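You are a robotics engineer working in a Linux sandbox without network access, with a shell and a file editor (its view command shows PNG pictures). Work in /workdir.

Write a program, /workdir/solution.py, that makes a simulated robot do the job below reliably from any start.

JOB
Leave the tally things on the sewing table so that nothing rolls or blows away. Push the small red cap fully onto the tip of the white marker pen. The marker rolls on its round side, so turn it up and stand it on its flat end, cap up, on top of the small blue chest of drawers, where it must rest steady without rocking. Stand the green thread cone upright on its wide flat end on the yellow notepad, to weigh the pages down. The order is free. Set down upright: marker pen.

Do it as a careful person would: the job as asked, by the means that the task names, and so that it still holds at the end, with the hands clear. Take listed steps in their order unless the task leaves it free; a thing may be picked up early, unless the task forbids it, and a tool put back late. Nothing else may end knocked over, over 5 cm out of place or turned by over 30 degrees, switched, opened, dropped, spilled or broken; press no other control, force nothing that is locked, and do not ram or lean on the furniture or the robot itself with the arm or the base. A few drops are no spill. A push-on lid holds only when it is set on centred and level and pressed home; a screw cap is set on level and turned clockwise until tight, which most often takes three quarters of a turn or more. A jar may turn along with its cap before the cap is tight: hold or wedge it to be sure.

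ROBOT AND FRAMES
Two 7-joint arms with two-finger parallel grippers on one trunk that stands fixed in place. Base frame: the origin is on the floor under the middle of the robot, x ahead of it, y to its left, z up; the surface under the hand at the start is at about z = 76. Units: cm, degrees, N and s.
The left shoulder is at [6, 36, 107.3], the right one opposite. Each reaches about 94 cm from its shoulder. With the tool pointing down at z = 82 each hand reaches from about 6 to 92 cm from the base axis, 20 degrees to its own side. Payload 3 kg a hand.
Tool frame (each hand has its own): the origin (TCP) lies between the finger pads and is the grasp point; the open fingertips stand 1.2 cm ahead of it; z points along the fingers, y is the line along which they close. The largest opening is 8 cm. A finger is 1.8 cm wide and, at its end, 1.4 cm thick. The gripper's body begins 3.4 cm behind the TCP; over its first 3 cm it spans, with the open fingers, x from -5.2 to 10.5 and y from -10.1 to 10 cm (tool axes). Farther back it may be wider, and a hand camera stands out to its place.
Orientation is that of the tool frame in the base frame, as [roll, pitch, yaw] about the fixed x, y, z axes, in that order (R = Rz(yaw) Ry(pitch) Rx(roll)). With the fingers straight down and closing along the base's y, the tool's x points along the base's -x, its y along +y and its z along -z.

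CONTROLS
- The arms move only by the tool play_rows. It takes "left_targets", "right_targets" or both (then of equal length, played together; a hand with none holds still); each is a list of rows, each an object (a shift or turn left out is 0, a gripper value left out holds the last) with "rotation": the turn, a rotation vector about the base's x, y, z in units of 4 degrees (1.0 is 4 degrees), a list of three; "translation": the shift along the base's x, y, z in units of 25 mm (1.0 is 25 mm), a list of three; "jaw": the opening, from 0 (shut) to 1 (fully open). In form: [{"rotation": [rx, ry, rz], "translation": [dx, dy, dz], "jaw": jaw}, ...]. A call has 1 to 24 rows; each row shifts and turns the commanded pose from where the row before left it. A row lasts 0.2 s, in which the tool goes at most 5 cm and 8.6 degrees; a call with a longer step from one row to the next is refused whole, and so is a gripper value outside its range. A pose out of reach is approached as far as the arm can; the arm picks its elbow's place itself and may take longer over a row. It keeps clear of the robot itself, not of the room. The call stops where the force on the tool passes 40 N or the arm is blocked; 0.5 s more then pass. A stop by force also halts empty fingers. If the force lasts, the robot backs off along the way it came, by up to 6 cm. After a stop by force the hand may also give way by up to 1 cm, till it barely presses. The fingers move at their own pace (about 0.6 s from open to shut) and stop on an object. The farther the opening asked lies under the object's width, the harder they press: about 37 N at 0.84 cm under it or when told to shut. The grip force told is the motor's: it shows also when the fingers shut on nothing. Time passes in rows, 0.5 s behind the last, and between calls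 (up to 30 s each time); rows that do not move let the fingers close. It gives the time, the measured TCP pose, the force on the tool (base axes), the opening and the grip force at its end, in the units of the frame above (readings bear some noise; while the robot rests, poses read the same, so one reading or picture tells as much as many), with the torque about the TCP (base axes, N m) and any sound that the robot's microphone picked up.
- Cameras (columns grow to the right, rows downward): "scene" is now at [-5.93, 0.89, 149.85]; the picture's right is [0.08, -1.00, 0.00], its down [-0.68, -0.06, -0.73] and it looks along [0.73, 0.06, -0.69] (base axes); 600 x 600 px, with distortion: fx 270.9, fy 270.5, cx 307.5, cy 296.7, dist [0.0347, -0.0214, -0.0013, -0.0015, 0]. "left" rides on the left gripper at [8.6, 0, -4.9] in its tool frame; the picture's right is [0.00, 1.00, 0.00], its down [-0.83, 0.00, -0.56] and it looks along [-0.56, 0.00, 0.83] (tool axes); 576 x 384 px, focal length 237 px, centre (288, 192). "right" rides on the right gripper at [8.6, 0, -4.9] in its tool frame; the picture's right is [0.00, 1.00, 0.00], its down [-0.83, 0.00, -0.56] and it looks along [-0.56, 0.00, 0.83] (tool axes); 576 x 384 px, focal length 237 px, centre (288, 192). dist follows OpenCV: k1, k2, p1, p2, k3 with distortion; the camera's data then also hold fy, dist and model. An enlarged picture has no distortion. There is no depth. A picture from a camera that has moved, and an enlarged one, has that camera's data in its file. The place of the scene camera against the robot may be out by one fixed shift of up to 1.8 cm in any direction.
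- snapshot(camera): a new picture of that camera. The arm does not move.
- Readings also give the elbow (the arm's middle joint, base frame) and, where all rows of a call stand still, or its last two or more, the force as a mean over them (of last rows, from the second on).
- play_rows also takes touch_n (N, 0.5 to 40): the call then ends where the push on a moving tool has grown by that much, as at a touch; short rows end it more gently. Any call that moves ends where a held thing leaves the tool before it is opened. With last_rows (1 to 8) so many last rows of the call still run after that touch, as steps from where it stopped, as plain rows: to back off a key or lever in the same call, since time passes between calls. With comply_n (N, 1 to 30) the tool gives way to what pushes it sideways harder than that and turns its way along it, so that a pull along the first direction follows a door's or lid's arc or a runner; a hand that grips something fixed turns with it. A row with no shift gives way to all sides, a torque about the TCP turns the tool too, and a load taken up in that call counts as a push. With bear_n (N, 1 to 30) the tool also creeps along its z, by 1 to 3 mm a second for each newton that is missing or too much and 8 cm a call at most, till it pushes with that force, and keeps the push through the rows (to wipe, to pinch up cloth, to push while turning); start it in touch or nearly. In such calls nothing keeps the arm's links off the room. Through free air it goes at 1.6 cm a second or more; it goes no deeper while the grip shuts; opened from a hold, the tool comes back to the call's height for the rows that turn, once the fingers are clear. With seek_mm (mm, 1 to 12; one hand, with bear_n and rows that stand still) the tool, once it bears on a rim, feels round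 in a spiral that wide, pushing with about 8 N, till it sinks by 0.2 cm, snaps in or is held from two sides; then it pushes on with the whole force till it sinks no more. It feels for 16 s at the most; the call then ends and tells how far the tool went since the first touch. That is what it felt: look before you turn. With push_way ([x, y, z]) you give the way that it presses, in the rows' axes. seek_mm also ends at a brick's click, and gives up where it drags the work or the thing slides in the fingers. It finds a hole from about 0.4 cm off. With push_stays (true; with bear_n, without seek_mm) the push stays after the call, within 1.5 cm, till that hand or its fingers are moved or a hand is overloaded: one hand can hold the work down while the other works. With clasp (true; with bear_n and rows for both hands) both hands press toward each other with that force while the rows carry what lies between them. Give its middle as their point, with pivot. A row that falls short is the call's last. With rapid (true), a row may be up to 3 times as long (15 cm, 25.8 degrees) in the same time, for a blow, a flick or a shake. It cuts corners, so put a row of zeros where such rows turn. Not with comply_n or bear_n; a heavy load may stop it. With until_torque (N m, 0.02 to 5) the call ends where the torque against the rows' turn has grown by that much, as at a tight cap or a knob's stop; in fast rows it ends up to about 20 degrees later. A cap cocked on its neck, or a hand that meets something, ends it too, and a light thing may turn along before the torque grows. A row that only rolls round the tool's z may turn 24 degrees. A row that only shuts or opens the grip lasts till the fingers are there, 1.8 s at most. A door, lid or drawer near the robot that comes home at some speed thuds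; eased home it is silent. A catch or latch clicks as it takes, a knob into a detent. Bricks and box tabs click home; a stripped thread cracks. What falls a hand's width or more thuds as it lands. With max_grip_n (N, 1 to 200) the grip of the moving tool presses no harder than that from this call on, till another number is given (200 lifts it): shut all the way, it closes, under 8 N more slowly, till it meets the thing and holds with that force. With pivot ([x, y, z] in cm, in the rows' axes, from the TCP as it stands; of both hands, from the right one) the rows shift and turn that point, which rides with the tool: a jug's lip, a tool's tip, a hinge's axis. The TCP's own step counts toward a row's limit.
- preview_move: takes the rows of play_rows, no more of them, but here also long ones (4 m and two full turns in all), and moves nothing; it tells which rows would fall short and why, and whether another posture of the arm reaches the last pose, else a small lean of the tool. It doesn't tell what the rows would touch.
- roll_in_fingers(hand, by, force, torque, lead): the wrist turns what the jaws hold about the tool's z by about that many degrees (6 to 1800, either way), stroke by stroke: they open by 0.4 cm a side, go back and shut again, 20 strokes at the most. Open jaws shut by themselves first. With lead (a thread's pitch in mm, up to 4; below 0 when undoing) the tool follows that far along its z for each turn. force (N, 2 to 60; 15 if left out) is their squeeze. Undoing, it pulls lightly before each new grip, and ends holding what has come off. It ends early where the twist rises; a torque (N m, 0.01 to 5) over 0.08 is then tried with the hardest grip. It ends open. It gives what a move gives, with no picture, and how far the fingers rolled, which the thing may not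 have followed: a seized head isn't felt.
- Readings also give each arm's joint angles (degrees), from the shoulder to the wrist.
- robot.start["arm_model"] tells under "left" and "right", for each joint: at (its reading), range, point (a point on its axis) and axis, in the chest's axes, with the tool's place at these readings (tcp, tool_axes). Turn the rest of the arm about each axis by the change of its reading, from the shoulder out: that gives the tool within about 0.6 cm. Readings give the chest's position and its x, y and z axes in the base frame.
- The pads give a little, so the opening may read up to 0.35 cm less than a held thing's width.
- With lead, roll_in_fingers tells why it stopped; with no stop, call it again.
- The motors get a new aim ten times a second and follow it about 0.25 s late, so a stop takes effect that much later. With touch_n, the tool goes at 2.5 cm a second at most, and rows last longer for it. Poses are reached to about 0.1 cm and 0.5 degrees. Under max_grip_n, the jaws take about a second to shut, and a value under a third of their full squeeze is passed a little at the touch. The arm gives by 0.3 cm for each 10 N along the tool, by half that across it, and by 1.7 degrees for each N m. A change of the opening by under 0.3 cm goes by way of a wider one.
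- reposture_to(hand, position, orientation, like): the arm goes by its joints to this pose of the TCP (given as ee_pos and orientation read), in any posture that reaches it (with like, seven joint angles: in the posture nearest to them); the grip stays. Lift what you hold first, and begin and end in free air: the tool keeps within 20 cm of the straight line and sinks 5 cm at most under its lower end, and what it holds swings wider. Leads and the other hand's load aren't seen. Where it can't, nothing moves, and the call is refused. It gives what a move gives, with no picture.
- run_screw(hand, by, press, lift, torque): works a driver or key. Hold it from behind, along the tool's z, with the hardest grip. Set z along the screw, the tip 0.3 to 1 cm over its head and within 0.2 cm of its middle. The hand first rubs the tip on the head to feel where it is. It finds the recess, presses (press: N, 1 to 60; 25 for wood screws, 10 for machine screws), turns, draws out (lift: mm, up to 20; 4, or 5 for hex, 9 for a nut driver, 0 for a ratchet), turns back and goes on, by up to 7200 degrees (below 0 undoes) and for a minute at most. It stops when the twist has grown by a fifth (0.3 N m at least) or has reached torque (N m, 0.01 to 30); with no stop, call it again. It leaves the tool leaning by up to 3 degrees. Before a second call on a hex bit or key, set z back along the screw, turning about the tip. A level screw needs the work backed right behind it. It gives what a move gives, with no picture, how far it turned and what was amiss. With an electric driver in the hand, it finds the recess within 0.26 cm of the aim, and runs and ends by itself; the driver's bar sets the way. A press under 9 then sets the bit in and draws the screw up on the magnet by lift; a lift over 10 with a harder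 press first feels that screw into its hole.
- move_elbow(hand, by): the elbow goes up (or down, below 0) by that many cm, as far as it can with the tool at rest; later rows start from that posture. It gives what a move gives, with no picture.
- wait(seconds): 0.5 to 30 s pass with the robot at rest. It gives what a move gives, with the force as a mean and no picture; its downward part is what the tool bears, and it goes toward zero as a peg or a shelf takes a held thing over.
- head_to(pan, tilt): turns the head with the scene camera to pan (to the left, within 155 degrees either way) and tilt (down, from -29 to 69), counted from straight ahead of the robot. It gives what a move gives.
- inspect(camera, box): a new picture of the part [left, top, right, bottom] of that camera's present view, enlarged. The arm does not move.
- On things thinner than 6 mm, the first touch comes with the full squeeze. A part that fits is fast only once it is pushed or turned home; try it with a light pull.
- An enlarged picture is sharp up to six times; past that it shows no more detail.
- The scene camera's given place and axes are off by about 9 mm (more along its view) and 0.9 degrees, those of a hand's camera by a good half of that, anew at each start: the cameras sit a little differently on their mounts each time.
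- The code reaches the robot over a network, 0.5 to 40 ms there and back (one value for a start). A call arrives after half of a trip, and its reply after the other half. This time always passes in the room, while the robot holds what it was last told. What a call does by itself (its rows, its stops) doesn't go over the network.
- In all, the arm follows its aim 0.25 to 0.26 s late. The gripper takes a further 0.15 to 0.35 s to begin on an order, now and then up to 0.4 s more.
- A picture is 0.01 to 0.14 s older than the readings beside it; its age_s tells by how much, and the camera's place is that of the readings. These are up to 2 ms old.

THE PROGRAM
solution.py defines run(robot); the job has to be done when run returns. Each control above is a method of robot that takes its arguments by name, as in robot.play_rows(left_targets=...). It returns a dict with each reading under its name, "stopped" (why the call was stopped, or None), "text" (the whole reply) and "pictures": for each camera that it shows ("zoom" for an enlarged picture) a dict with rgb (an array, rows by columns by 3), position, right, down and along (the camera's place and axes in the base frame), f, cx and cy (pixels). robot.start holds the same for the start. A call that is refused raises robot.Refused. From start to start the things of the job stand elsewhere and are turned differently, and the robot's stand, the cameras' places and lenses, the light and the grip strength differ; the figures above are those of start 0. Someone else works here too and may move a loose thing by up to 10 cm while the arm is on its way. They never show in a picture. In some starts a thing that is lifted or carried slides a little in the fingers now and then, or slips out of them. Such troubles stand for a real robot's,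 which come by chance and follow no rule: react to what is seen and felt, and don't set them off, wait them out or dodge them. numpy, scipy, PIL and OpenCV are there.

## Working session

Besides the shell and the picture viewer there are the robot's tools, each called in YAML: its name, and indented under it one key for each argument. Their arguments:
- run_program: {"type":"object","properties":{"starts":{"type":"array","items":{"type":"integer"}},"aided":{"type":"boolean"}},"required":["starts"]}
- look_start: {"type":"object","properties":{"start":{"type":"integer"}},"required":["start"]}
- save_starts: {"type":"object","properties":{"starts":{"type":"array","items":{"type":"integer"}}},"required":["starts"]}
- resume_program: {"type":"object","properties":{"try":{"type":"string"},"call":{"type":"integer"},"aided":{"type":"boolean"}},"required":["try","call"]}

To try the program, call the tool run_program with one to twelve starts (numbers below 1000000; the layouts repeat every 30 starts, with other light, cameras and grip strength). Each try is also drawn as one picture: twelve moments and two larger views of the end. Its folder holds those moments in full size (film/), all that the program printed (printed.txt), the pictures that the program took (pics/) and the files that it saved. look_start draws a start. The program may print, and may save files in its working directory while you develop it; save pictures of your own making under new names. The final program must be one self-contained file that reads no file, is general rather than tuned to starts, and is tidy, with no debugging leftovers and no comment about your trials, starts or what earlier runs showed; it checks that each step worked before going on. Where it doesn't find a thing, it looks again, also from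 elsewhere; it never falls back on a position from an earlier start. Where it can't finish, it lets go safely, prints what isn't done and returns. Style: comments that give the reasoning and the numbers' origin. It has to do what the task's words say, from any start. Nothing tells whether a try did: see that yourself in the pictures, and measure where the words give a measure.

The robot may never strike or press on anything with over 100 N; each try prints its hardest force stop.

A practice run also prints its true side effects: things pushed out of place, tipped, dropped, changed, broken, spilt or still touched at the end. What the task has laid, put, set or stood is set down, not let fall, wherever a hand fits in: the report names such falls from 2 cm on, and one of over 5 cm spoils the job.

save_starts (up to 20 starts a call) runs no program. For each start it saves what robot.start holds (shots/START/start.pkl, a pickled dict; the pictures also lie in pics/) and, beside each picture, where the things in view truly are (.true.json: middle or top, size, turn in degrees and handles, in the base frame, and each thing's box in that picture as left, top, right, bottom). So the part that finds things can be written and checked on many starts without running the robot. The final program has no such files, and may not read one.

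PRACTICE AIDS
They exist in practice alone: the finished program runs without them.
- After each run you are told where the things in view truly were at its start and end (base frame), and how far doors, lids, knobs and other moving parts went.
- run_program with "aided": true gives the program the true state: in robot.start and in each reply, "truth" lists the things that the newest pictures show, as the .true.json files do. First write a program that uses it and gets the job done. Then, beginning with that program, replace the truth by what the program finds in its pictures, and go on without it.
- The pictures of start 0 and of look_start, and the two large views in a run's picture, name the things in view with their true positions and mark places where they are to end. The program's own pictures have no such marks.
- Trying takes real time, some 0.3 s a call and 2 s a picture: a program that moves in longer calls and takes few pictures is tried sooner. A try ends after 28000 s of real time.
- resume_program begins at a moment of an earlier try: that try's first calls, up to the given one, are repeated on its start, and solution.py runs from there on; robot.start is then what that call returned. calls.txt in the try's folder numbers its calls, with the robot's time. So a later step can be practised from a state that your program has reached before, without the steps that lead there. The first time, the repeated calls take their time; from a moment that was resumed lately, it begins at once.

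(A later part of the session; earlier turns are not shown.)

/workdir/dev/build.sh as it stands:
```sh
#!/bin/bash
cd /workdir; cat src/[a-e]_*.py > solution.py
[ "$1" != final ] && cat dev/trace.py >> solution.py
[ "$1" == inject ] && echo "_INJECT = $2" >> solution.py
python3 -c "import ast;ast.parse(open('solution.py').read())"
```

```bash
cd /workdir && dev/build.sh final && wc -l solution.py && awk 'length>120' solution.py | wc -l && sed -n 1,420p solution.py
```

```text
1590 solution.py
0
"""Cap the marker, stand it on the chest of drawers, and stand the green cone on the notepad.

One hand stands the marker on the chest and then pushes the cap onto it from above, so the job
also works where only one arm reaches that side of the table.  Things are found by fitting their
outlines to the pictures; every move is first played on a model of the arm and checked against a
model of the table.  Units: cm, degrees, N.  A pose is a 4 x 4 matrix in the base frame.
"""
import contextlib
import itertools

import cv2
import numpy as np
from scipy.ndimage import binary_fill_holes, map_coordinates
from scipy.optimize import least_squares
from scipy.spatial.transform import Rotation

TABLE_Z, FULL_OPENING = 76.0, 8.0   # given with the robot
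TABLE_WIDTH = 80.0                  # this and all sizes below are measured in the cameras' pictures
CHEST_SIZE = (16.0, 18.0, 12.2)     # the drawers pull out along the first of these
PAD_SIZE = (21.0, 27.5, 0.8)        # the yellow page, without its red binding
BARREL_TOP, NECK_TOP = 8.77, 11.27  # marker: heights of the two steps over its flat end
UP = np.array([0.0, 0.0, 1.0])


class Setback(Exception):
    """A step went wrong in a way that a fresh look and another try may mend."""


class NoWay(Setback):
    """None of the wished poses can be reached without touching something."""


# ---------------------------------------------------------------- geometry

def unit(v):
    return np.asarray(v, float) / np.linalg.norm(v)


def level(heading):
    """The horizontal unit vector of a heading."""
    return np.array([np.cos(np.radians(heading)), np.sin(np.radians(heading)), 0.0])


def heading_of(v):
    return float(np.degrees(np.arctan2(v[1], v[0])))


def angle_between(a, b):
    return float(np.degrees(np.arccos(np.clip(unit(a) @ unit(b), -1, 1))))


def make_pose(position=(0, 0, 0), turn=(0, 0, 0)):
    """The pose at a position, turned by a rotation vector."""
    pose = np.eye(4)
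    pose[:3, :3] = Rotation.from_rotvec(turn, degrees=True).as_matrix()
    pose[:3, 3] = position
    return pose


def shifted(pose, by):
    return make_pose(by) @ pose


def turned(pose, turn, about):
    return make_pose(about, turn) @ make_pose(-np.asarray(about)) @ pose


def swung(pose, direction, about):
    """A pose turned by the least angle that brings its z into a direction."""
    return turned(pose, Rotation.align_vectors(direction, pose[:3, 2])[0].as_rotvec(degrees=True), about)


def apply(pose, points):
    return np.asarray(points, float) @ pose[:3, :3].T + pose[:3, 3]


def stands(pose):
    return pose[2, 2] > 0.9


def tool_pose(position, heading, tilt):
    """Fingers down and camera behind, then tilted so that the fingers point towards the heading."""
    down = make_pose(turn=(0, 180 - tilt, 0))
    return make_pose(position, heading * UP) @ down


def backed_off(tool, distance):
    return tool @ make_pose(-distance * UP)


def loose(width):
    """The opening that leaves 1.3 cm on each side of a thing."""
    return min(width + 2.6, FULL_OPENING)


# ---------------------------------------------------------------- the things' shapes

def lathe(*profile):
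    """Points round a convex turned part, from its (height, radius) pairs."""
    a = np.linspace(0, 2 * np.pi, 40, endpoint=False)
    return np.vstack([np.c_[r * np.cos(a), r * np.sin(a), np.full_like(a, z)] for z, r in profile])


def cuboid(size, foot=(0, 0, 0)):
    corners = itertools.product((-0.5, 0.5), (-0.5, 0.5), (0, 1))
    return np.array(list(corners)) * size + foot


class Shape:
    """A thing in its own frame: the origin under its foot, z upwards when it stands.

    Only its coloured parts are listed, as convex solids or as faces of four corners, since white
    and grey do not show against the table.
    A grip is the TCP's height on the axis, the tool's tilt from it, and a price for that choice.
    """

    def __init__(self, name, colour, parts, match, length=0.0, radius=0.0, slant=0.0, top_grips=(), side_grips=()):
        self.name, self.colour, self.parts = name, colour, parts
        self.top_grips, self.side_grips = top_grips, side_grips
        self.match = match          # the least overlap with a picture that counts as seeing it
        self.length, self.radius = length, radius
        self.slant = slant          # how far the axis dips when the thing lies on its side
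        points = np.vstack(parts)
        self.low, self.high = points.min(0), points.max(0)
        self.middle = UP * (self.low + self.high) / 2
        self.reach = np.linalg.norm(points - self.middle, axis=1).max()

    def grips(self, pose):
        return stands(pose) and self.top_grips or self.side_grips

    def clears_palm(self, height, tilt):
        """Whether a grip keeps the thing's ends off the palm, which is 3.4 cm behind the TCP."""
        along, across, _ = level(tilt)
        end_radius = min(self.radius, 1.4)      # the cone ends in a narrower tube
        return max((self.length - height) * along, -height * along) + end_radius * abs(across) < 3.3

    def resting(self, floor, heading, lying):
        """The pose on a level floor, with the coloured middle over the base frame's origin."""
        pose = make_pose(turn=heading * UP)
        if lying:
            pose = pose @ make_pose(turn=(0, 90 + self.slant, 0))
        x, y, _ = apply(pose, self.middle)
        return shifted(pose, (-x, -y, floor + (self.radius if lying else 0.0)))


# Grips tilted below zero come from the side with the camera towards the top, as a lying thing
# needs.  The cone is held just under the end of its winding, where the palm clears its tube.
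MARKER = Shape("marker", "red",
               [lathe((BARREL_TOP, 0.56), (10.75, 0.56), (11.33, 0.29)),
                lathe((11.33, 0.19), (11.92, 0.19), (12.2, 0.02))],
               match=0.75, length=12.2, radius=0.9, side_grips=((6.2, -78, 0), (6.2, -88, 5), (6.2, -68, 25)))
CAP = Shape("cap", "red",
            [lathe((0, 0.9), (4.49, 0.9), (4.75, 0.7)), cuboid((0.44, 0.32, 3.5), (1.02, 0, 0.82))],
            match=0.78, length=4.75, radius=0.9,
            top_grips=((3.5, 20, 0), (3.5, 32, 3), (3.6, 45, 10), (3.5, 5, 10), (3.4, -20, 20), (3.3, -40, 25)),
            side_grips=((2.9, -80, 0), (2.9, -62, 5)))
PEN = Shape("capped marker", "red", [part + BARREL_TOP * UP for part in CAP.parts],
            match=0.78, length=BARREL_TOP + CAP.length, radius=0.9, side_grips=MARKER.side_grips)
BARREL = Shape("barrel", "white", [lathe((0, 1.0), (BARREL_TOP, 1.0))], match=1)   # 0.1 cm too wide
CONE = Shape("cone", "green", [lathe((0.4, 2.95), (1.2, 3.38), (10.3, 2.43))],
             match=0.65, length=12.0, radius=3.4, slant=6.0,
             top_grips=((9.0, 10, 0), (9.0, 28, 3), (9.0, 45, 10)), side_grips=((8.0, -80, 0),))
# The chest is blue on its top, back and flanks; the drawers on its +x side are grey.
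CHEST = Shape("chest", "blue", [cuboid(CHEST_SIZE)[corners] for corners in
                                ([1, 3, 5, 7], [0, 1, 2, 3], [0, 1, 4, 5], [2, 3, 6, 7])], match=0.7)
PAD = Shape("pad", "yellow", [cuboid(PAD_SIZE)], match=0.6)
# ---------------------------------------------------------------- pictures

class Camera:
    """What is learnt about one camera: its colour cast and how it sits on its mount."""

    def __init__(self, picture):
        # The brighter half of any wide view is table, wall and robot, all of them neutral grey.
        pixels = picture["rgb"].reshape(-1, 3).astype(float)
        bright = pixels[(pixels.min(1) > np.median(pixels.min(1))) & (pixels.max(1) < 250)]
        self.gain = np.median(bright.mean(1, keepdims=True) / bright, axis=0)
        self.mount = np.zeros(6)    # shift and turn from the reported pose, in the camera's axes
        self.landmark = None        # the thing from which that was found


class View:
    """A picture without distortion and colour cast, and the camera that took it.

    What lies behind the given balls (the arms) counts as unseen.
    """

    def __init__(self, picture, camera, balls=()):
        self.camera, self.f = camera, picture["f"]
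        self.centre = np.array([picture["cx"], picture["cy"]]) - 0.5    # to whole-pixel indices
        rgb = np.ascontiguousarray(picture["rgb"])
        if "dist" in picture:
            matrix = np.array([[self.f, 0, self.centre[0]], [0, self.f, self.centre[1]], [0, 0, 1]])
            rgb = cv2.undistort(rgb, matrix, np.asarray(picture["dist"], float))
        self.rgb = cv2.GaussianBlur(rgb * camera.gain, (0, 0), 0.8)
        self.size = np.array(rgb.shape[1::-1])
        self.reported = np.eye(4)
        self.reported[:3] = np.transpose([picture[k] for k in ("right", "down", "along", "position")])
        self.masks = {}
        self.clear = np.ones(rgb.shape[:2], np.uint8)
        for ball in balls:
            (u, v), depth = self.project(ball[:3])
            if depth > ball[3] + 1:
                cv2.circle(self.clear, (round(u), round(v)), round(self.f * (ball[3] + 0.2) / depth), 0, -1)

    def pose(self):
        return self.reported @ make_pose(self.camera.mount[:3], self.camera.mount[3:])

    def project(self, points):
        """Pixels and depths of points; what lies behind the lens lands far outside the picture."""
        pose = self.pose()
        local = (np.asarray(points, float) - pose[:3, 3]) @ pose[:3, :3]
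        depth = np.maximum(local[..., 2], 0.5)
        return self.centre + self.f * local[..., :2] / depth[..., None], depth

    def shows(self, pixels):
        return np.all((pixels >= 0) & (pixels <= self.size - 1), axis=-1)

    def at_height(self, pixel, z):
        """Where a pixel's ray meets a level, or None if it does not."""
        pose = self.pose()
        ray = pose[:3, :3] @ np.append((pixel - self.centre) / self.f, 1)
        along = (z - pose[2, 3]) / ray[2]
        return pose[:3, 3] + along * ray if along > 0 else None

    def mask(self, colour):
        """Colours are told by ratios of the channels, which shade leaves alone.

        The limits lie about midway between a thing under glare and its nearest look-alike: the
        brown door and the stain for red and yellow, the floor and the vivid crate for blue.
        """
        if colour not in self.masks:
            r, g, b = np.moveaxis(self.rgb, 2, 0)
            if colour == "red":
                mask = (r - g > 0.12 * (r + g) + 3) & (b > g - 0.07 * r) & (r - b > 0.6 * (r - g))
            elif colour == "green":
                mask = (g - r > 0.1 * (g + r) + 2) & (g - b > 0.3 * (g - r))
            elif colour == "yellow":
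                mask = (g - b > 0.08 * (g + b) + 4) & (abs(r - g) < 0.45 * (g - b))
            else:
                mask = (b - r > 0.035 * (b + r) + 4) & (b < 2.6 * r) & (g - r > 0.25 * (b - r))
            kernel = np.ones((3, 3), np.uint8)
            mask = cv2.morphologyEx(mask.astype(np.uint8), cv2.MORPH_CLOSE, kernel)
            self.masks[colour] = cv2.morphologyEx(mask, cv2.MORPH_OPEN, kernel)
        return self.masks[colour]

    def blobs(self, colour):
        """Centre and area of each patch of a colour, the largest first."""
        _, _, stats, centres = cv2.connectedComponentsWithStats(self.mask(colour))
        return sorted(zip(centres[1:], stats[1:, cv2.CC_STAT_AREA]), key=lambda blob: -blob[1])[:15]

    def hulls(self, shape, pose):
        """The outline of each part of a thing, as a convex polygon of pixels."""
        lens, along = self.reported[:3, 3], self.reported[:3, 2]
        for part in shape.parts:
            points = apply(pose, part)
            middle = points.mean(0)
            if len(part) == 4 and (lens - middle) @ (middle - apply(pose, shape.middle)) < 0:
                continue    # a face that is turned away
            # What reaches behind the lens is cut off 1.5 cm before it.
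            depths = (points - lens) @ along - 1.5
            ahead, behind = depths > 0, depths <= 0
            shares = depths[ahead, None] / (depths[ahead, None] - depths[behind])
            cuts = points[ahead, None] + shares[..., None] * (points[behind] - points[ahead, None])
            if ahead.any():
                pixels = self.project(np.vstack([points[ahead], cuts.reshape(-1, 3)]))[0]
                yield pixels[cv2.convexHull(pixels.astype(np.float32), returnPoints=False)[:, 0]]

    def drawn(self, shape, pose):
        mask = np.zeros(self.rgb.shape[:2], np.uint8)
        for hull in self.hulls(shape, pose):
            cv2.fillConvexPoly(mask, np.rint(hull * 16).astype(np.int32), 1, shift=4)
        return mask

    def unhidden(self, shape, pose):
        """Where a thing could show: clear of the arms and, seen from behind, of its own barrel."""
        if shape in (MARKER, PEN) and apply(np.linalg.inv(pose), self.reported[:3, 3])[2] < BARREL_TOP:
            return self.clear > self.drawn(BARREL, pose)
        return self.clear > 0

    def share_seen(self, shape, pose):
        """How much of a thing's outline lies in the picture and is not hidden."""
        whole = sum(cv2.contourArea(hull.astype(np.float32)) for hull in self.hulls(shape, pose))
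        return (self.drawn(shape, pose) & self.unhidden(shape, pose)).sum() / max(whole, 1)

    def patch(self, shape, pose, slack):
        """The patches of a thing's colour that come within some cm of its outline at a pose, and
        how many cm outside that outline each pixel lies."""
        scale = self.f / np.linalg.norm(apply(pose, shape.middle) - self.reported[:3, 3])     # pixels to a cm
        away = cv2.distanceTransform(1 - self.drawn(shape, pose), cv2.DIST_L2, 3) / scale
        mask = self.mask(shape.colour)
        if not shape.radius:    # without the thin frame round the chest's drawers, or the pad's margin line
            change, half = (cv2.MORPH_OPEN, 0.5) if shape is CHEST else (cv2.MORPH_CLOSE, 0.25)
            mask = cv2.morphologyEx(mask, change, np.ones((int(half * scale) * 2 + 1,) * 2, np.uint8))
        count, labels = cv2.connectedComponents(mask)
        near = np.bincount(labels[(away <= slack) & (mask > 0)], minlength=count)
        # Beside the main patch, one that mostly lies elsewhere is something else.
        patch = ((near > 0) & ((near == near.max()) | (2 * near > np.bincount(labels.ravel()))))[labels]
        return binary_fill_holes(patch).astype(np.uint8), away     # such as glare, or the cap's dark mouth

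    def overlap(self, shape, pose, expected=False):
        """Intersection over union of a thing's outline and the patch under it: 1 is a match.

        For a thing that is expected there only a band round it counts, since its patch may run
        on into something of the same colour behind it.
        """
        patch, away = self.patch(shape, pose, 0)
        if len(shape.parts) == 1 and patch.any():       # convex: a notch is something in front of it
            cv2.fillConvexPoly(patch, cv2.convexHull(cv2.findNonZero(patch)), 1)
        counted = self.unhidden(shape, pose) & (away < (0.12 * shape.reach if expected else np.inf))
        drawn, patch = (away == 0)[counted], patch[counted] > 0
        return (drawn & patch).sum() / max((drawn | patch).sum(), 1)

    def filled(self, shape, pose):
        """How much of a thing's outline shows its colour, whatever lies around it."""
        patch, away = self.patch(shape, pose, 0)
        inside = self.unhidden(shape, pose) & (away == 0)
        return patch[inside].sum() / max(inside.sum(), 1)

    def edge(self, shape, pose, slack):
        """Up to 160 points of the patch's edge near a thing, each at the steepest change of colour.

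        A threshold alone would misplace the edge by a pixel against light or dark ground, which
        matters where distance is judged from width.
        """
        patch, away = self.patch(shape, pose, slack)
        contours, _ = cv2.findContours(patch, cv2.RETR_EXTERNAL, cv2.CHAIN_APPROX_NONE)
        if not contours:
            return np.zeros((0, 2))
        points = np.vstack([c[:, 0] for c in contours])
        points = points[np.all((points > 3) & (points < self.size - 4), axis=1)]
        points = points[(self.unhidden(shape, pose) & (away < slack + 0.4 * shape.reach))[points[:, 1], points[:, 0]]]
        points = points[::len(points) // 160 + 1]
        slope_v, slope_u = np.gradient(cv2.GaussianBlur(patch.astype(float), (0, 0), 2))
        normals = np.c_[slope_u[points[:, 1], points[:, 0]], slope_v[points[:, 1], points[:, 0]]]
        normals /= np.linalg.norm(normals, axis=1, keepdims=True) + 1e-9
        steps = np.arange(-4, 4.1, 0.5)
        line = points[:, None] + steps[:, None] * normals[:, None]
        colours = np.stack([map_coordinates(self.rgb[..., c], (line[..., 1], line[..., 0]), order=1,
                                            mode="nearest") for c in range(3)], axis=-1)
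        change = np.linalg.norm(np.gradient(colours, axis=1), axis=-1)
        weight = np.maximum(change - 0.6 * change.max(1, keepdims=True), 1e-9)
        return points + normals * (weight @ steps / weight.sum(1))[:, None]

    def misses(self, shape, pose, points):
        """How many pixels each point lies outside a thing's outline."""
        distances = [np.full(len(points), 1000.0)]
        for hull in self.hulls(shape, pose):
            sides = np.roll(hull, -1, axis=0) - hull
            normals = sides[:, ::-1] * (1, -1) / (np.linalg.norm(sides, axis=1, keepdims=True) + 1e-9)
            distances.append((points @ normals.T - (hull * normals).sum(1)).max(1))
        return np.min(distances, axis=0)


# How far a fit may change a pose: shift along x, y, z; turn about x, y, z; spin about its own axis.
ON_SURFACE = (5, 5, 0, 0, 0, 60, 0)
ROLLING = (5, 5, 0, 0, 0, 60, 90)
# In the fingers z is the thing's axis and y the line of closing.  Closing shifts it a little;
# after that it can only slide and swivel between the flat pads.
JUST_GRIPPED = (0.3, 0.3, 0.3, 0, 0, 0, 30)
CARRIED = (0.15, 0.03, 0.5, 0, 4, 0, 10)
SLIPPED = (0.4, 0.05, 0.8, 0, 10, 0, 10)
MOUNT_SPREAD = (0.35, 0.35, 0.6, 0.35, 0.35, 0.35)      # the stated 5 mm, more along the view, and 0.5 degrees


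def fit(shape, pose, views, freedom, slack=0.5, frame=None, calibrate=False):
    """The pose near a guess whose outline suits the views best.

    The freedom counts in a frame, if none is given in the base's axes at the thing's middle.
    With calibrate, the mount of the camera that took the views is fitted along with it.
    """
    edges = [view.edge(shape, pose, slack) for view in views]
    if min(len(edge) for edge in edges) < 12:
        return pose
    free = np.flatnonzero(freedom)
    spread = np.r_[np.take(freedom, free), MOUNT_SPREAD if calibrate else ()]
    if frame is None:
        frame = make_pose(apply(pose, shape.middle))
    in_frame = np.linalg.inv(frame) @ pose

    def changed(x):
        change = np.zeros(7)
        change[free] = x[:len(free)]
        if calibrate:
            views[0].camera.mount = x[len(free):].copy()
        return frame @ make_pose(change[:3], change[3:6]) @ in_frame @ make_pose(turn=change[6] * UP)

    def residuals(x, tolerance, stiffness):
        candidate = changed(x * spread)
        miss = np.concatenate([v.misses(shape, candidate, e) for v, e in zip(views, edges)])
        # Edges made by whatever hides part of the thing are outliers: the Cauchy loss drops them.
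        return np.r_[np.sign(miss) * tolerance * np.sqrt(np.log1p((miss / tolerance) ** 2)), stiffness * x]

    def solved(*stages):
        x = np.zeros(len(spread))
        for stage in stages:
            x = least_squares(residuals, x, args=stage, ftol=1e-4, max_nfev=25).x
        return x

    # Turning is held back at first, or the cap's clip would swing round to make up for a shift.
    # The coarse stages reach far, but something of the same colour behind can lead them astray.
    coarse, fine = ((12.0, np.where(spread > 20, 200, 2)), (8.0, 2), (3.0, 2)), (1.0, 2)
    best = min(solved(*coarse, fine), solved(fine), key=lambda x: np.linalg.norm(residuals(x, *fine)))
    return changed(best * spread)


def mouth_checked(pose, view):
    """The cap's pose, turned end for end if the end in view is the other one.

    The outline hardly tells the ends apart, but the mouth is at most 0.7 times as bright as its
    rim, while the closed end is even.
    """
    lens = apply(np.linalg.inv(pose), view.pose()[:3, 3])
    end = 0 if lens[2] < CAP.length / 2 else CAP.length
    rings = view.project(apply(pose, lathe((end, 0.3), (end, 0.7))))[0]
    if abs(unit(lens - end * UP)[2]) < 0.3 or not view.shows(rings).all():
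        return pose
    middle, rim = np.median(map_coordinates(view.rgb[..., 0], rings.T[::-1], order=1).reshape(2, -1), axis=1)
    return pose if (middle < 0.83 * rim) == (end == 0) else pose @ make_pose(CAP.length * UP, (180, 0, 0))
```

run_program:
  starts: [605,614,619,622,630,641,647,653,667,676,688,699]

```text
start 605: the program ran to its end; ended at 230 s after 186 calls; force stops 0; side effects: none; picture: runs/043_start605/film.png
truly, at the start (base frame, cm): marker pen middle [61.9, 25.9, 76.9], turned 124.0 degrees; small parts chest middle [70.5, 8.1, 82.1], turned -1.0 degrees; green thread cone middle [60.0, -22.6, 82.0], turned -90.0 degrees; tally pad middle [85.7, -32.7, 76.4], turned 71.0 degrees; marker cap middle [58.0, 14.8, 78.3], turned 180.0 degrees; handwheel middle [88.3, 14.5, 96.2], turned to 0.0 degrees (shut 0.0, open 360.0); red thread cone middle [73.5, -9.0, 89.0], turned 180.0 degrees; bobbin winder latch middle [93.3, 11.9, 102.0], turned to -35.0 degrees (shut -35.0, open 10.0); bobbin winder spindle middle [96.5, 12.4, 101.4], turned to 0.0 degrees (shut 0.0, open 360.0); stitch length dial middle [96.5, 20.6, 92.8], turned to -15.0 degrees (shut -105.0, open 105.0)
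truly, at the end (base frame, cm): marker pen middle [68.8, 10.8, 94.3], turned -161.0 degrees; small parts chest middle [70.5, 8.1, 82.1], turned -1.0 degrees; green thread cone middle [87.1, -33.3, 82.8], turned -71.0 degrees; tally pad middle [85.7, -32.7, 76.4], turned 71.0 degrees
truly, parts that move: handwheel turns from 0 (shut) to 360 (open) degrees: 0 at the start, 0 to 0 on the way, 0 at the end; bobbin winder latch turns from -35 (shut) to 10 (open) degrees: -35 at the start, -35 to -35 on the way, -35 at the end; bobbin winder spindle turns from 0 (shut) to 360 (open) degrees: 0 at the start, 0 to 0 on the way, 0 at the end; stitch length dial turns from -105 (shut) to 105 (open) degrees: -15 at the start, -15 to -15 on the way, -15 at the end; reverse lever turns from 0 (shut) to 25 (open) degrees: -0 at the start, -0 to -0 on the way, -0 at the end; upper parts drawer slides from 0 (shut) to 110 (open) mm: 0 at the start, 0 to 0 on the way, 0 at the end; speed dial turns from -90 (shut) to 90 (open) degrees: 0 at the start, 0 to 0 on the way, 0 at the end; needle lamp switch turns from -40 (shut) to 40 (open) degrees: -40 at the start, -40 to -40 on the way, -40 at the end
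Trying again: the views of the cone disagree
Done.

start 614: the program ran to its end; ended at 317 s after 250 calls; force stops 0; side effects: none; picture: runs/043_start614/film.png
truly, at the start (base frame, cm): marker pen middle [18.3, 69.1, 76.9], turned 169.0 degrees; small parts chest middle [38.7, 61.9, 82.1], turned -128.0 degrees; green thread cone middle [58.3, 23.3, 82.0], turned -122.0 degrees; tally pad middle [76.5, 42.9, 76.4], turned -21.0 degrees; speed dial middle [46.2, 86.6, 103.7], turned to 0.0 degrees (shut -90.0, open 90.0); handwheel middle [45.1, 79.7, 96.2], turned to 0.0 degrees (shut 0.0, open 360.0); marker cap middle [23.5, 58.6, 78.3], turned -135.0 degrees; counter reset button middle [49.2, 88.8, 102.5], slid to -0.0 (shut 0.0, open 0.3)
truly, at the end (base frame, cm): marker pen middle [39.7, 63.8, 94.3], turned -114.0 degrees; small parts chest middle [38.7, 61.9, 82.1], turned -128.0 degrees; green thread cone middle [76.3, 41.7, 82.8], turned -163.0 degrees; tally pad middle [76.5, 42.9, 76.4], turned -21.0 degrees; marker cap middle [39.9, 63.7, 99.3], turned -102.0 degrees; red thread cone middle [51.3, 52.7, 89.0], turned -135.0 degrees; upper parts drawer middle [38.2, 61.3, 83.7], slid to 0.0 (shut 0.0, open 11.0); lower parts drawer middle [38.2, 61.3, 77.9], slid to 0.0 (shut 0.0, open 11.0); handwheel middle [45.1, 79.7, 96.2], turned to 0.0 degrees (shut 0.0, open 360.0)
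truly, parts that move: speed dial turns from -90 (shut) to 90 (open) degrees: 0 at the start, 0 to 0 on the way, 0 at the end; handwheel turns from 0 (shut) to 360 (open) degrees: 0 at the start, 0 to 0 on the way, 0 at the end; counter reset button slides from 0 (shut) to 3 (open) mm: -0 at the start, -0 to -0 on the way, -0 at the end; upper parts drawer slides from 0 (shut) to 110 (open) mm: 0 at the start, 0 to 0 on the way, 0 at the end; bobbin winder latch turns from -35 (shut) to 10 (open) degrees: -35 at the start, -35 to -35 on the way, -35 at the end; lower parts drawer slides from 0 (shut) to 110 (open) mm: 0 at the start, 0 to 0 on the way, 0 at the end; stitch length dial turns from -105 (shut) to 105 (open) degrees: -15 at the start, -15 to -15 on the way, -15 at the end; reverse lever turns from 0 (shut) to 25 (open) degrees: -0 at the start, -0 to -0 on the way, -0 at the end
Trying again: the left arm met something on its way
Trying again: the cone slipped out of the fingers
Trying again: the left arm finds no free way
Trying again: the marker slipped out of the fingers
Done.

start 619: the program ran to its end; ended at 225 s after 177 calls; force stops 0; side effects: none; picture: runs/043_start619/film.png
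truly, at the start (base frame, cm): marker pen middle [61.9, 25.9, 76.9], turned 124.0 degrees; small parts chest middle [71.9, 7.6, 82.1], turned -106.0 degrees; green thread cone middle [56.6, -20.9, 82.0], turned -180.0 degrees; tally pad middle [78.5, -31.8, 76.4], turned -160.0 degrees; red thread cone middle [73.5, -9.0, 89.0], turned 180.0 degrees; marker cap middle [58.0, 14.8, 78.3], turned 180.0 degrees; upper parts drawer middle [71.7, 6.9, 83.7], slid to 0.0 (shut 0.0, open 11.0); handwheel middle [88.3, 14.5, 96.2], turned to 0.0 degrees (shut 0.0, open 360.0); lower parts drawer middle [71.7, 6.9, 77.9], slid to 0.0 (shut 0.0, open 11.0); bobbin winder latch middle [93.3, 11.9, 102.0], turned to -35.0 degrees (shut -35.0, open 10.0)
truly, at the end (base frame, cm): marker pen middle [72.3, 8.9, 94.3], turned -94.0 degrees; small parts chest middle [71.9, 7.6, 82.1], turned -106.0 degrees; green thread cone middle [78.3, -30.7, 82.8], turned -162.0 degrees; tally pad middle [78.5, -31.8, 76.4], turned -160.0 degrees
truly, parts that move: upper parts drawer slides from 0 (shut) to 110 (open) mm: 0 at the start, 0 to 0 on the way, 0 at the end; handwheel turns from 0 (shut) to 360 (open) degrees: 0 at the start, 0 to 0 on the way, 0 at the end; lower parts drawer slides from 0 (shut) to 110 (open) mm: 0 at the start, 0 to 0 on the way, 0 at the end; bobbin winder latch turns from -35 (shut) to 10 (open) degrees: -35 at the start, -35 to -35 on the way, -35 at the end; stitch length dial turns from -105 (shut) to 105 (open) degrees: -15 at the start, -15 to -15 on the way, -15 at the end; reverse lever turns from 0 (shut) to 25 (open) degrees: -0 at the start, -0 to -0 on the way, -0 at the end; bobbin winder spindle turns from 0 (shut) to 360 (open) degrees: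 0 at the start, 0 to 0 on the way, 0 at the end; speed dial turns from -90 (shut) to 90 (open) degrees: 0 at the start, 0 to 0 on the way, 0 at the end
Trying again: the right arm met something on its way
Done.

start 622: the program ran to its end; ended at 219 s after 164 calls; force stops 0; side effects: none; picture: runs/043_start622/film.png
truly, at the start (base frame, cm): marker pen middle [61.9, 30.9, 76.9], turned 124.0 degrees; small parts chest middle [71.1, 12.9, 82.1], turned 165.0 degrees; green thread cone middle [57.4, -26.6, 82.0], turned 175.0 degrees; tally pad middle [96.3, -30.5, 76.4], turned 89.0 degrees; marker cap middle [58.0, 19.8, 78.3], turned 180.0 degrees; red thread cone middle [73.5, -4.0, 89.0], turned 180.0 degrees; upper parts drawer middle [70.4, 13.1, 83.7], slid to 0.0 (shut 0.0, open 11.0); lower parts drawer middle [70.4, 13.1, 77.9], slid to 0.0 (shut 0.0, open 11.0); handwheel middle [88.3, 19.5, 96.2], turned to 0.0 degrees (shut 0.0, open 360.0); bobbin winder latch middle [93.3, 16.9, 102.0], turned to -35.0 degrees (shut -35.0, open 10.0); bobbin winder spindle middle [96.5, 17.4, 101.4], turned to 0.0 degrees (shut 0.0, open 360.0); stitch length dial middle [96.5, 25.6, 92.8], turned to -15.0 degrees (shut -105.0, open 105.0)
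truly, at the end (base frame, cm): marker pen middle [69.5, 13.3, 94.3], turned -138.0 degrees; small parts chest middle [71.1, 12.9, 82.1], turned 165.0 degrees; green thread cone middle [93.9, -30.4, 82.8], turned -139.0 degrees; tally pad middle [96.3, -30.5, 76.4], turned 89.0 degrees
truly, parts that move: upper parts drawer slides from 0 (shut) to 110 (open) mm: 0 at the start, 0 to 0 on the way, 0 at the end; lower parts drawer slides from 0 (shut) to 110 (open) mm: 0 at the start, 0 to 0 on the way, 0 at the end; handwheel turns from 0 (shut) to 360 (open) degrees: 0 at the start, 0 to 0 on the way, 0 at the end; bobbin winder latch turns from -35 (shut) to 10 (open) degrees: -35 at the start, -35 to -35 on the way, -35 at the end; bobbin winder spindle turns from 0 (shut) to 360 (open) degrees: 0 at the start, 0 to 0 on the way, 0 at the end; stitch length dial turns from -105 (shut) to 105 (open) degrees: -15 at the start, -15 to -15 on the way, -15 at the end; reverse lever turns from 0 (shut) to 25 (open) degrees: -0 at the start, -0 to -0 on the way, -0 at the end; speed dial turns from -90 (shut) to 90 (open) degrees: 0 at the start, 0 to 0 on the way, 0 at the end
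Done.

start 630: the program ran to its end; ended at 212 s after 166 calls; force stops 0; side effects: none; picture: runs/043_start630/film.png
truly, at the start (base frame, cm): marker pen middle [61.8, 25.9, 76.9], turned 124.0 degrees; small parts chest middle [79.3, 28.1, 82.1], turned -99.0 degrees; green thread cone middle [54.9, -26.2, 82.0], turned -90.0 degrees; tally pad middle [77.0, -28.2, 76.4], turned 179.0 degrees; marker cap middle [58.0, 14.8, 78.3], turned -180.0 degrees; upper parts drawer middle [79.2, 27.4, 83.7], slid to 0.0 (shut 0.0, open 11.0); red thread cone middle [73.5, -9.0, 89.0], turned -180.0 degrees; lower parts drawer middle [79.2, 27.4, 77.9], slid to 0.0 (shut 0.0, open 11.0); handwheel middle [88.3, 14.5, 96.2], turned to 0.0 degrees (shut 0.0, open 360.0); bobbin winder latch middle [93.3, 11.9, 102.0], turned to -35.0 degrees (shut -35.0, open 10.0)
truly, at the end (base frame, cm): marker pen middle [78.8, 27.0, 94.3], turned -120.0 degrees; small parts chest middle [79.3, 28.1, 82.1], turned -99.0 degrees; green thread cone middle [77.6, -27.2, 82.8], turned -60.0 degrees; tally pad middle [77.0, -28.2, 76.4], turned 179.0 degrees
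truly, parts that move: upper parts drawer slides from 0 (shut) to 110 (open) mm: 0 at the start, 0 to 0 on the way, 0 at the end; lower parts drawer slides from 0 (shut) to 110 (open) mm: 0 at the start, 0 to 0 on the way, 0 at the end; handwheel turns from 0 (shut) to 360 (open) degrees: 0 at the start, 0 to 0 on the way, 0 at the end; bobbin winder latch turns from -35 (shut) to 10 (open) degrees: -35 at the start, -35 to -35 on the way, -35 at the end; stitch length dial turns from -105 (shut) to 105 (open) degrees: -15 at the start, -15 to -15 on the way, -15 at the end; reverse lever turns from 0 (shut) to 25 (open) degrees: -0 at the start, -0 to -0 on the way, -0 at the end; speed dial turns from -90 (shut) to 90 (open) degrees: 0 at the start, 0 to 0 on the way, 0 at the end; bobbin winder spindle turns from 0 (shut) to 360 (open) degrees: 0 at the start, 0 to 0 on the way, 0 at the end
Done.

start 641: the program ran to its end; ended at 214 s after 161 calls; force stops 0; side effects: none; picture: runs/043_start641/film.png
truly, at the start (base frame, cm): marker pen middle [61.9, 35.9, 76.9], turned 124.0 degrees; small parts chest middle [74.0, 19.0, 82.1], turned 180.0 degrees; green thread cone middle [55.8, -31.6, 82.0], turned -108.0 degrees; tally pad middle [86.9, -19.5, 76.4], turned -79.0 degrees; upper parts drawer middle [73.3, 19.0, 83.7], slid to 0.0 (shut 0.0, open 11.0); red thread cone middle [73.5, 1.0, 89.0], turned 180.0 degrees; handwheel middle [88.3, 24.5, 96.2], turned to 0.0 degrees (shut 0.0, open 360.0); marker cap middle [58.0, 24.8, 78.3], turned 180.0 degrees; bobbin winder latch middle [93.3, 21.9, 102.0], turned to -35.0 degrees (shut -35.0, open 10.0); speed dial middle [93.9, 28.5, 103.7], turned to 0.0 degrees (shut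 -90.0, open 90.0); lower parts drawer middle [73.3, 19.0, 77.9], slid to 0.0 (shut 0.0, open 11.0); bobbin winder spindle middle [96.5, 22.4, 101.4], turned to 0.0 degrees (shut 0.0, open 360.0); stitch length dial middle [96.5, 30.6, 92.8], turned to -15.0 degrees (shut -105.0, open 105.0); reverse lever middle [96.3, 31.0, 86.8], turned to -0.0 degrees (shut 0.0, open 25.0)
truly, at the end (base frame, cm): marker pen middle [73.2, 19.0, 94.3], turned -99.0 degrees; small parts chest middle [74.0, 19.0, 82.1], turned 180.0 degrees; green thread cone middle [86.0, -19.7, 82.8], turned -79.0 degrees; tally pad middle [86.9, -19.5, 76.4], turned -79.0 degrees
truly, parts that move: upper parts drawer slides from 0 (shut) to 110 (open) mm: 0 at the start, 0 to 0 on the way, 0 at the end; handwheel turns from 0 (shut) to 360 (open) degrees: 0 at the start, 0 to 0 on the way, 0 at the end; bobbin winder latch turns from -35 (shut) to 10 (open) degrees: -35 at the start, -35 to -35 on the way, -35 at the end; speed dial turns from -90 (shut) to 90 (open) degrees: 0 at the start, 0 to 0 on the way, 0 at the end; lower parts drawer slides from 0 (shut) to 110 (open) mm: 0 at the start, 0 to 0 on the way, 0 at the end; bobbin winder spindle turns from 0 (shut) to 360 (open) degrees: 0 at the start, 0 to 0 on the way, 0 at the end; stitch length dial turns from -105 (shut) to 105 (open) degrees: -15 at the start, -15 to -15 on the way, -15 at the end; reverse lever turns from 0 (shut) to 25 (open) degrees: -0 at the start, -0 to -0 on the way, -0 at the end
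Done.

start 647: the program ran to its end; ended at 206 s after 160 calls; force stops 0; side effects: none; picture: runs/043_start647/film.png
truly, at the start (base frame, cm): marker pen middle [61.9, 30.9, 76.9], turned 124.0 degrees; small parts chest middle [76.6, 11.4, 82.1], turned -14.0 degrees; green thread cone middle [70.6, -32.1, 82.0], turned 46.0 degrees; tally pad middle [92.9, -29.4, 76.4], turned -93.0 degrees; red thread cone middle [73.5, -4.0, 89.0], turned 180.0 degrees; marker cap middle [58.0, 19.8, 78.3], turned 180.0 degrees; handwheel middle [88.3, 19.5, 96.2], turned to 0.0 degrees (shut 0.0, open 360.0); speed dial middle [93.9, 23.5, 103.7], turned to 0.0 degrees (shut -90.0, open 90.0); bobbin winder latch middle [93.3, 16.9, 102.0], turned to -35.0 degrees (shut -35.0, open 10.0)
truly, at the end (base frame, cm): marker pen middle [76.8, 11.4, 94.3], turned -89.0 degrees; small parts chest middle [76.6, 11.4, 82.1], turned -14.0 degrees; green thread cone middle [92.5, -29.2, 82.8], turned 70.0 degrees; tally pad middle [92.9, -29.4, 76.4], turned -93.0 degrees
truly, parts that move: handwheel turns from 0 (shut) to 360 (open) degrees: 0 at the start, 0 to 0 on the way, 0 at the end; speed dial turns from -90 (shut) to 90 (open) degrees: 0 at the start, 0 to 0 on the way, 0 at the end; bobbin winder latch turns from -35 (shut) to 10 (open) degrees: -35 at the start, -35 to -35 on the way, -35 at the end; stitch length dial turns from -105 (shut) to 105 (open) degrees: -15 at the start, -15 to -15 on the way, -15 at the end; reverse lever turns from 0 (shut) to 25 (open) degrees: -0 at the start, -0 to -0 on the way, -0 at the end; needle lamp switch turns from -40 (shut) to 40 (open) degrees: -40 at the start, -40 to -40 on the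 way, -40 at the end; upper parts drawer slides from 0 (shut) to 110 (open) mm: 0 at the start, 0 to 0 on the way, 0 at the end; bobbin winder spindle turns from 0 (shut) to 360 (open) degrees: 0 at the start, 0 to 0 on the way, 0 at the end
Done.

start 653: the program ran to its end; ended at 214 s after 165 calls; force stops 0; side effects: none; picture: runs/043_start653/film.png
truly, at the start (base frame, cm): marker pen middle [66.9, 25.9, 76.9], turned 124.0 degrees; small parts chest middle [82.0, 7.5, 82.1], turned -53.0 degrees; green thread cone middle [64.0, -31.4, 82.0], turned 22.0 degrees; tally pad middle [85.9, -34.0, 76.4], turned 87.0 degrees; marker cap middle [63.0, 14.8, 78.3], turned 180.0 degrees; red thread cone middle [78.5, -9.0, 89.0], turned 180.0 degrees; handwheel middle [93.3, 14.5, 96.2], turned to 0.0 degrees (shut 0.0, open 360.0); bobbin winder latch middle [98.3, 11.8, 102.0], turned to -35.0 degrees (shut -35.0, open 10.0); stitch length dial middle [101.5, 20.6, 92.8], turned to -15.0 degrees (shut -105.0, open 105.0)
truly, at the end (base frame, cm): marker pen middle [82.3, 7.4, 94.3], turned -82.0 degrees; small parts chest middle [82.0, 7.5, 82.1], turned -53.0 degrees; green thread cone middle [87.4, -34.0, 82.8], turned 39.0 degrees; tally pad middle [85.9, -34.0, 76.4], turned 87.0 degrees
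truly, parts that move: handwheel turns from 0 (shut) to 360 (open) degrees: 0 at the start, 0 to 0 on the way, 0 at the end; bobbin winder latch turns from -35 (shut) to 10 (open) degrees: -35 at the start, -35 to -35 on the way, -35 at the end; stitch length dial turns from -105 (shut) to 105 (open) degrees: -15 at the start, -15 to -15 on the way, -15 at the end; reverse lever turns from 0 (shut) to 25 (open) degrees: -0 at the start, -0 to -0 on the way, -0 at the end; bobbin winder spindle turns from 0 (shut) to 360 (open) degrees: 0 at the start, 0 to 0 on the way, 0 at the end; upper parts drawer slides from 0 (shut) to 110 (open) mm: 0 at the start, 0 to 0 on the way, 0 at the end; speed dial turns from -90 (shut) to 90 (open) degrees: 0 at the start, 0 to 0 on the way, 0 at the end; needle lamp switch turns from -40 (shut) to 40 (open) degrees: -40 at the start, -40 to -40 on the way, -40 at the end
Done.

start 667: the program ran to its end; ended at 232 s after 173 calls; force stops 0; side effects: none; picture: runs/043_start667/film.png
truly, at the start (base frame, cm): marker pen middle [61.8, 25.9, 76.9], turned 124.0 degrees; small parts chest middle [80.4, 26.8, 82.1], turned -19.0 degrees; green thread cone middle [55.3, -21.8, 82.0], turned -85.0 degrees; tally pad middle [77.4, -36.1, 76.4], turned 98.0 degrees; red thread cone middle [73.5, -9.0, 89.0], turned -180.0 degrees; handwheel middle [88.3, 14.5, 96.2], turned to 0.0 degrees (shut 0.0, open 360.0); marker cap middle [58.0, 14.8, 78.3], turned -180.0 degrees; speed dial middle [93.9, 18.6, 103.7], turned to 0.0 degrees (shut -90.0, open 90.0); bobbin winder latch middle [93.3, 11.9, 102.0], turned to -35.0 degrees (shut -35.0, open 10.0); stitch length dial middle [96.5, 20.7, 92.8],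 turned to -15.0 degrees (shut -105.0, open 105.0)
truly, at the end (base frame, cm): marker pen middle [79.6, 25.4, 94.3], turned -120.0 degrees; small parts chest middle [80.4, 26.8, 82.1], turned -19.0 degrees; green thread cone middle [79.0, -36.2, 82.8], turned -52.0 degrees; tally pad middle [77.4, -36.1, 76.4], turned 98.0 degrees
truly, parts that move: handwheel turns from 0 (shut) to 360 (open) degrees: 0 at the start, 0 to 0 on the way, 0 at the end; speed dial turns from -90 (shut) to 90 (open) degrees: 0 at the start, 0 to 0 on the way, 0 at the end; bobbin winder latch turns from -35 (shut) to 10 (open) degrees: -35 at the start, -35 to -35 on the way, -35 at the end; stitch length dial turns from -105 (shut) to 105 (open) degrees: -15 at the start, -15 to -15 on the way, -15 at the end; upper parts drawer slides from 0 (shut) to 110 (open) mm: 0 at the start, 0 to 0 on the way, 0 at the end; lower parts drawer slides from 0 (shut) to 110 (open) mm: 0 at the start, 0 to 0 on the way, 0 at the end; power switch turns from -40 (shut) to 40 (open) degrees: 40 at the start, 40 to 40 on the way, 40 at the end; reverse lever turns from 0 (shut) to 25 (open) degrees: -0 at the start, -0 to -0 on the way, -0 at the end
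Trying again: the cone has moved
Done.

start 676: the program ran to its end; ended at 254 s after 197 calls; force stops 0; side effects: none; picture: runs/043_start676/film.png
truly, at the start (base frame, cm): marker pen middle [66.9, 30.9, 76.9], turned 124.0 degrees; small parts chest middle [87.2, 23.1, 82.1], turned 168.0 degrees; green thread cone middle [63.6, -31.5, 82.0], turned -135.0 degrees; tally pad middle [84.1, -18.6, 76.4], turned 13.0 degrees; red thread cone middle [78.5, -4.0, 89.0], turned 180.0 degrees; marker cap middle [63.0, 19.8, 78.3], turned 180.0 degrees; upper parts drawer middle [86.5, 23.2, 83.7], slid to 0.0 (shut 0.0, open 11.0); handwheel middle [93.3, 19.5, 96.2], turned to 0.0 degrees (shut 0.0, open 360.0); lower parts drawer middle [86.5, 23.2, 77.9], slid to 0.0 (shut 0.0, open 11.0); bobbin winder latch middle [98.3, 16.8, 102.0], turned to -35.0 degrees (shut -35.0, open 10.0)
truly, at the end (base frame, cm): marker pen middle [85.3, 23.4, 94.3], turned -55.0 degrees; small parts chest middle [87.2, 23.1, 82.1], turned 168.0 degrees; green thread cone middle [84.7, -19.6, 82.8], turned -76.0 degrees; tally pad middle [84.1, -18.6, 76.4], turned 13.0 degrees
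truly, parts that move: upper parts drawer slides from 0 (shut) to 110 (open) mm: 0 at the start, 0 to 0 on the way, 0 at the end; handwheel turns from 0 (shut) to 360 (open) degrees: 0 at the start, 0 to 0 on the way, 0 at the end; lower parts drawer slides from 0 (shut) to 110 (open) mm: 0 at the start, 0 to 0 on the way, 0 at the end; bobbin winder latch turns from -35 (shut) to 10 (open) degrees: -35 at the start, -35 to -35 on the way, -35 at the end; stitch length dial turns from -105 (shut) to 105 (open) degrees: -15 at the start, -15 to -15 on the way, -15 at the end; reverse lever turns from 0 (shut) to 25 (open) degrees: -0 at the start, -0 to -0 on the way, -0 at the end; speed dial turns from -90 (shut) to 90 (open) degrees: 0 at the start, 0 to 0 on the way, 0 at the end; bobbin winder spindle turns from 0 (shut) to 360 (open) degrees: 0 at the start, 0 to 0 on the way, 0 at the end
Trying again: the cap slipped out of the fingers
Done.

start 688: the program ran to its end; ended at 206 s after 165 calls; force stops 0; side effects: none; picture: runs/043_start688/film.png
truly, at the start (base frame, cm): marker pen middle [61.9, 30.9, 76.9], turned 124.0 degrees; small parts chest middle [77.3, 14.7, 82.1], turned -88.0 degrees; green thread cone middle [55.8, -32.6, 82.0], turned -38.0 degrees; tally pad middle [73.4, -26.1, 76.4], turned -176.0 degrees; marker cap middle [58.0, 19.8, 78.3], turned 180.0 degrees; upper parts drawer middle [77.3, 13.9, 83.7], slid to 0.0 (shut 0.0, open 11.0); handwheel middle [88.3, 19.5, 96.2], turned to 0.0 degrees (shut 0.0, open 360.0); lower parts drawer middle [77.3, 13.9, 77.9], slid to 0.0 (shut 0.0, open 11.0); red thread cone middle [73.5, -4.0, 89.0], turned 180.0 degrees; bobbin winder latch middle [93.3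, 16.9, 102.0], turned to -35.0 degrees (shut -35.0, open 10.0); stitch length dial middle [96.5, 25.6, 92.8], turned to -15.0 degrees (shut -105.0, open 105.0)
truly, at the end (base frame, cm): marker pen middle [76.8, 15.6, 94.3], turned -75.0 degrees; small parts chest middle [77.3, 14.7, 82.1], turned -88.0 degrees; green thread cone middle [73.7, -24.9, 82.8], turned -21.0 degrees; tally pad middle [73.4, -26.1, 76.4], turned -176.0 degrees
truly, parts that move: upper parts drawer slides from 0 (shut) to 110 (open) mm: 0 at the start, 0 to 0 on the way, 0 at the end; handwheel turns from 0 (shut) to 360 (open) degrees: 0 at the start, 0 to 0 on the way, 0 at the end; lower parts drawer slides from 0 (shut) to 110 (open) mm: 0 at the start, 0 to 0 on the way, 0 at the end; bobbin winder latch turns from -35 (shut) to 10 (open) degrees: -35 at the start, -35 to -35 on the way, -35 at the end; stitch length dial turns from -105 (shut) to 105 (open) degrees: -15 at the start, -15 to -15 on the way, -15 at the end; reverse lever turns from 0 (shut) to 25 (open) degrees: -0 at the start, -0 to -0 on the way, -0 at the end; speed dial turns from -90 (shut) to 90 (open) degrees: 0 at the start, 0 to 0 on the way, 0 at the end; bobbin winder spindle turns from 0 (shut) to 360 (open) degrees: 0 at the start, 0 to 0 on the way, 0 at the end
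Done.

start 699: the program ran to its end; ended at 255 s after 197 calls; force stops 0; side effects: none; picture: runs/043_start699/film.png
truly, at the start (base frame, cm): marker pen middle [66.9, 30.9, 76.9], turned 124.0 degrees; small parts chest middle [85.0, 15.0, 82.1], turned -16.0 degrees; green thread cone middle [63.2, -25.9, 82.0], turned 117.0 degrees; tally pad middle [84.0, -24.2, 76.4], turned 16.0 degrees; marker cap middle [63.0, 19.8, 78.3], turned 180.0 degrees; red thread cone middle [78.5, -4.0, 89.0], turned 180.0 degrees; handwheel middle [93.3, 19.5, 96.2], turned to 0.0 degrees (shut 0.0, open 360.0)
truly, at the end (base frame, cm): marker pen middle [83.5, 15.4, 94.3], turned -87.0 degrees; small parts chest middle [85.0, 15.0, 82.1], turned -16.0 degrees; green thread cone middle [84.8, -25.2, 82.8], turned 121.0 degrees; tally pad middle [84.0, -24.2, 76.4], turned 16.0 degrees
truly, parts that move: handwheel turns from 0 (shut) to 360 (open) degrees: 0 at the start, 0 to 0 on the way, 0 at the end; stitch length dial turns from -105 (shut) to 105 (open) degrees: -15 at the start, -15 to -15 on the way, -15 at the end; reverse lever turns from 0 (shut) to 25 (open) degrees: -0 at the start, -0 to -0 on the way, -0 at the end; bobbin winder latch turns from -35 (shut) to 10 (open) degrees: -35 at the start, -35 to -35 on the way, -35 at the end; speed dial turns from -90 (shut) to 90 (open) degrees: 0 at the start, 0 to 0 on the way, 0 at the end; bobbin winder spindle turns from 0 (shut) to 360 (open) degrees: 0 at the start, 0 to 0 on the way, 0 at the end; needle lamp switch turns from -40 (shut) to 40 (open) degrees: -40 at the start, -40 to -40 on the way, -40 at the end; upper parts drawer slides from 0 (shut) to 110 (open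) mm: 0 at the start, 0 to 0 on the way, 0 at the end
Trying again: the marker slipped out of the fingers
Done.
```

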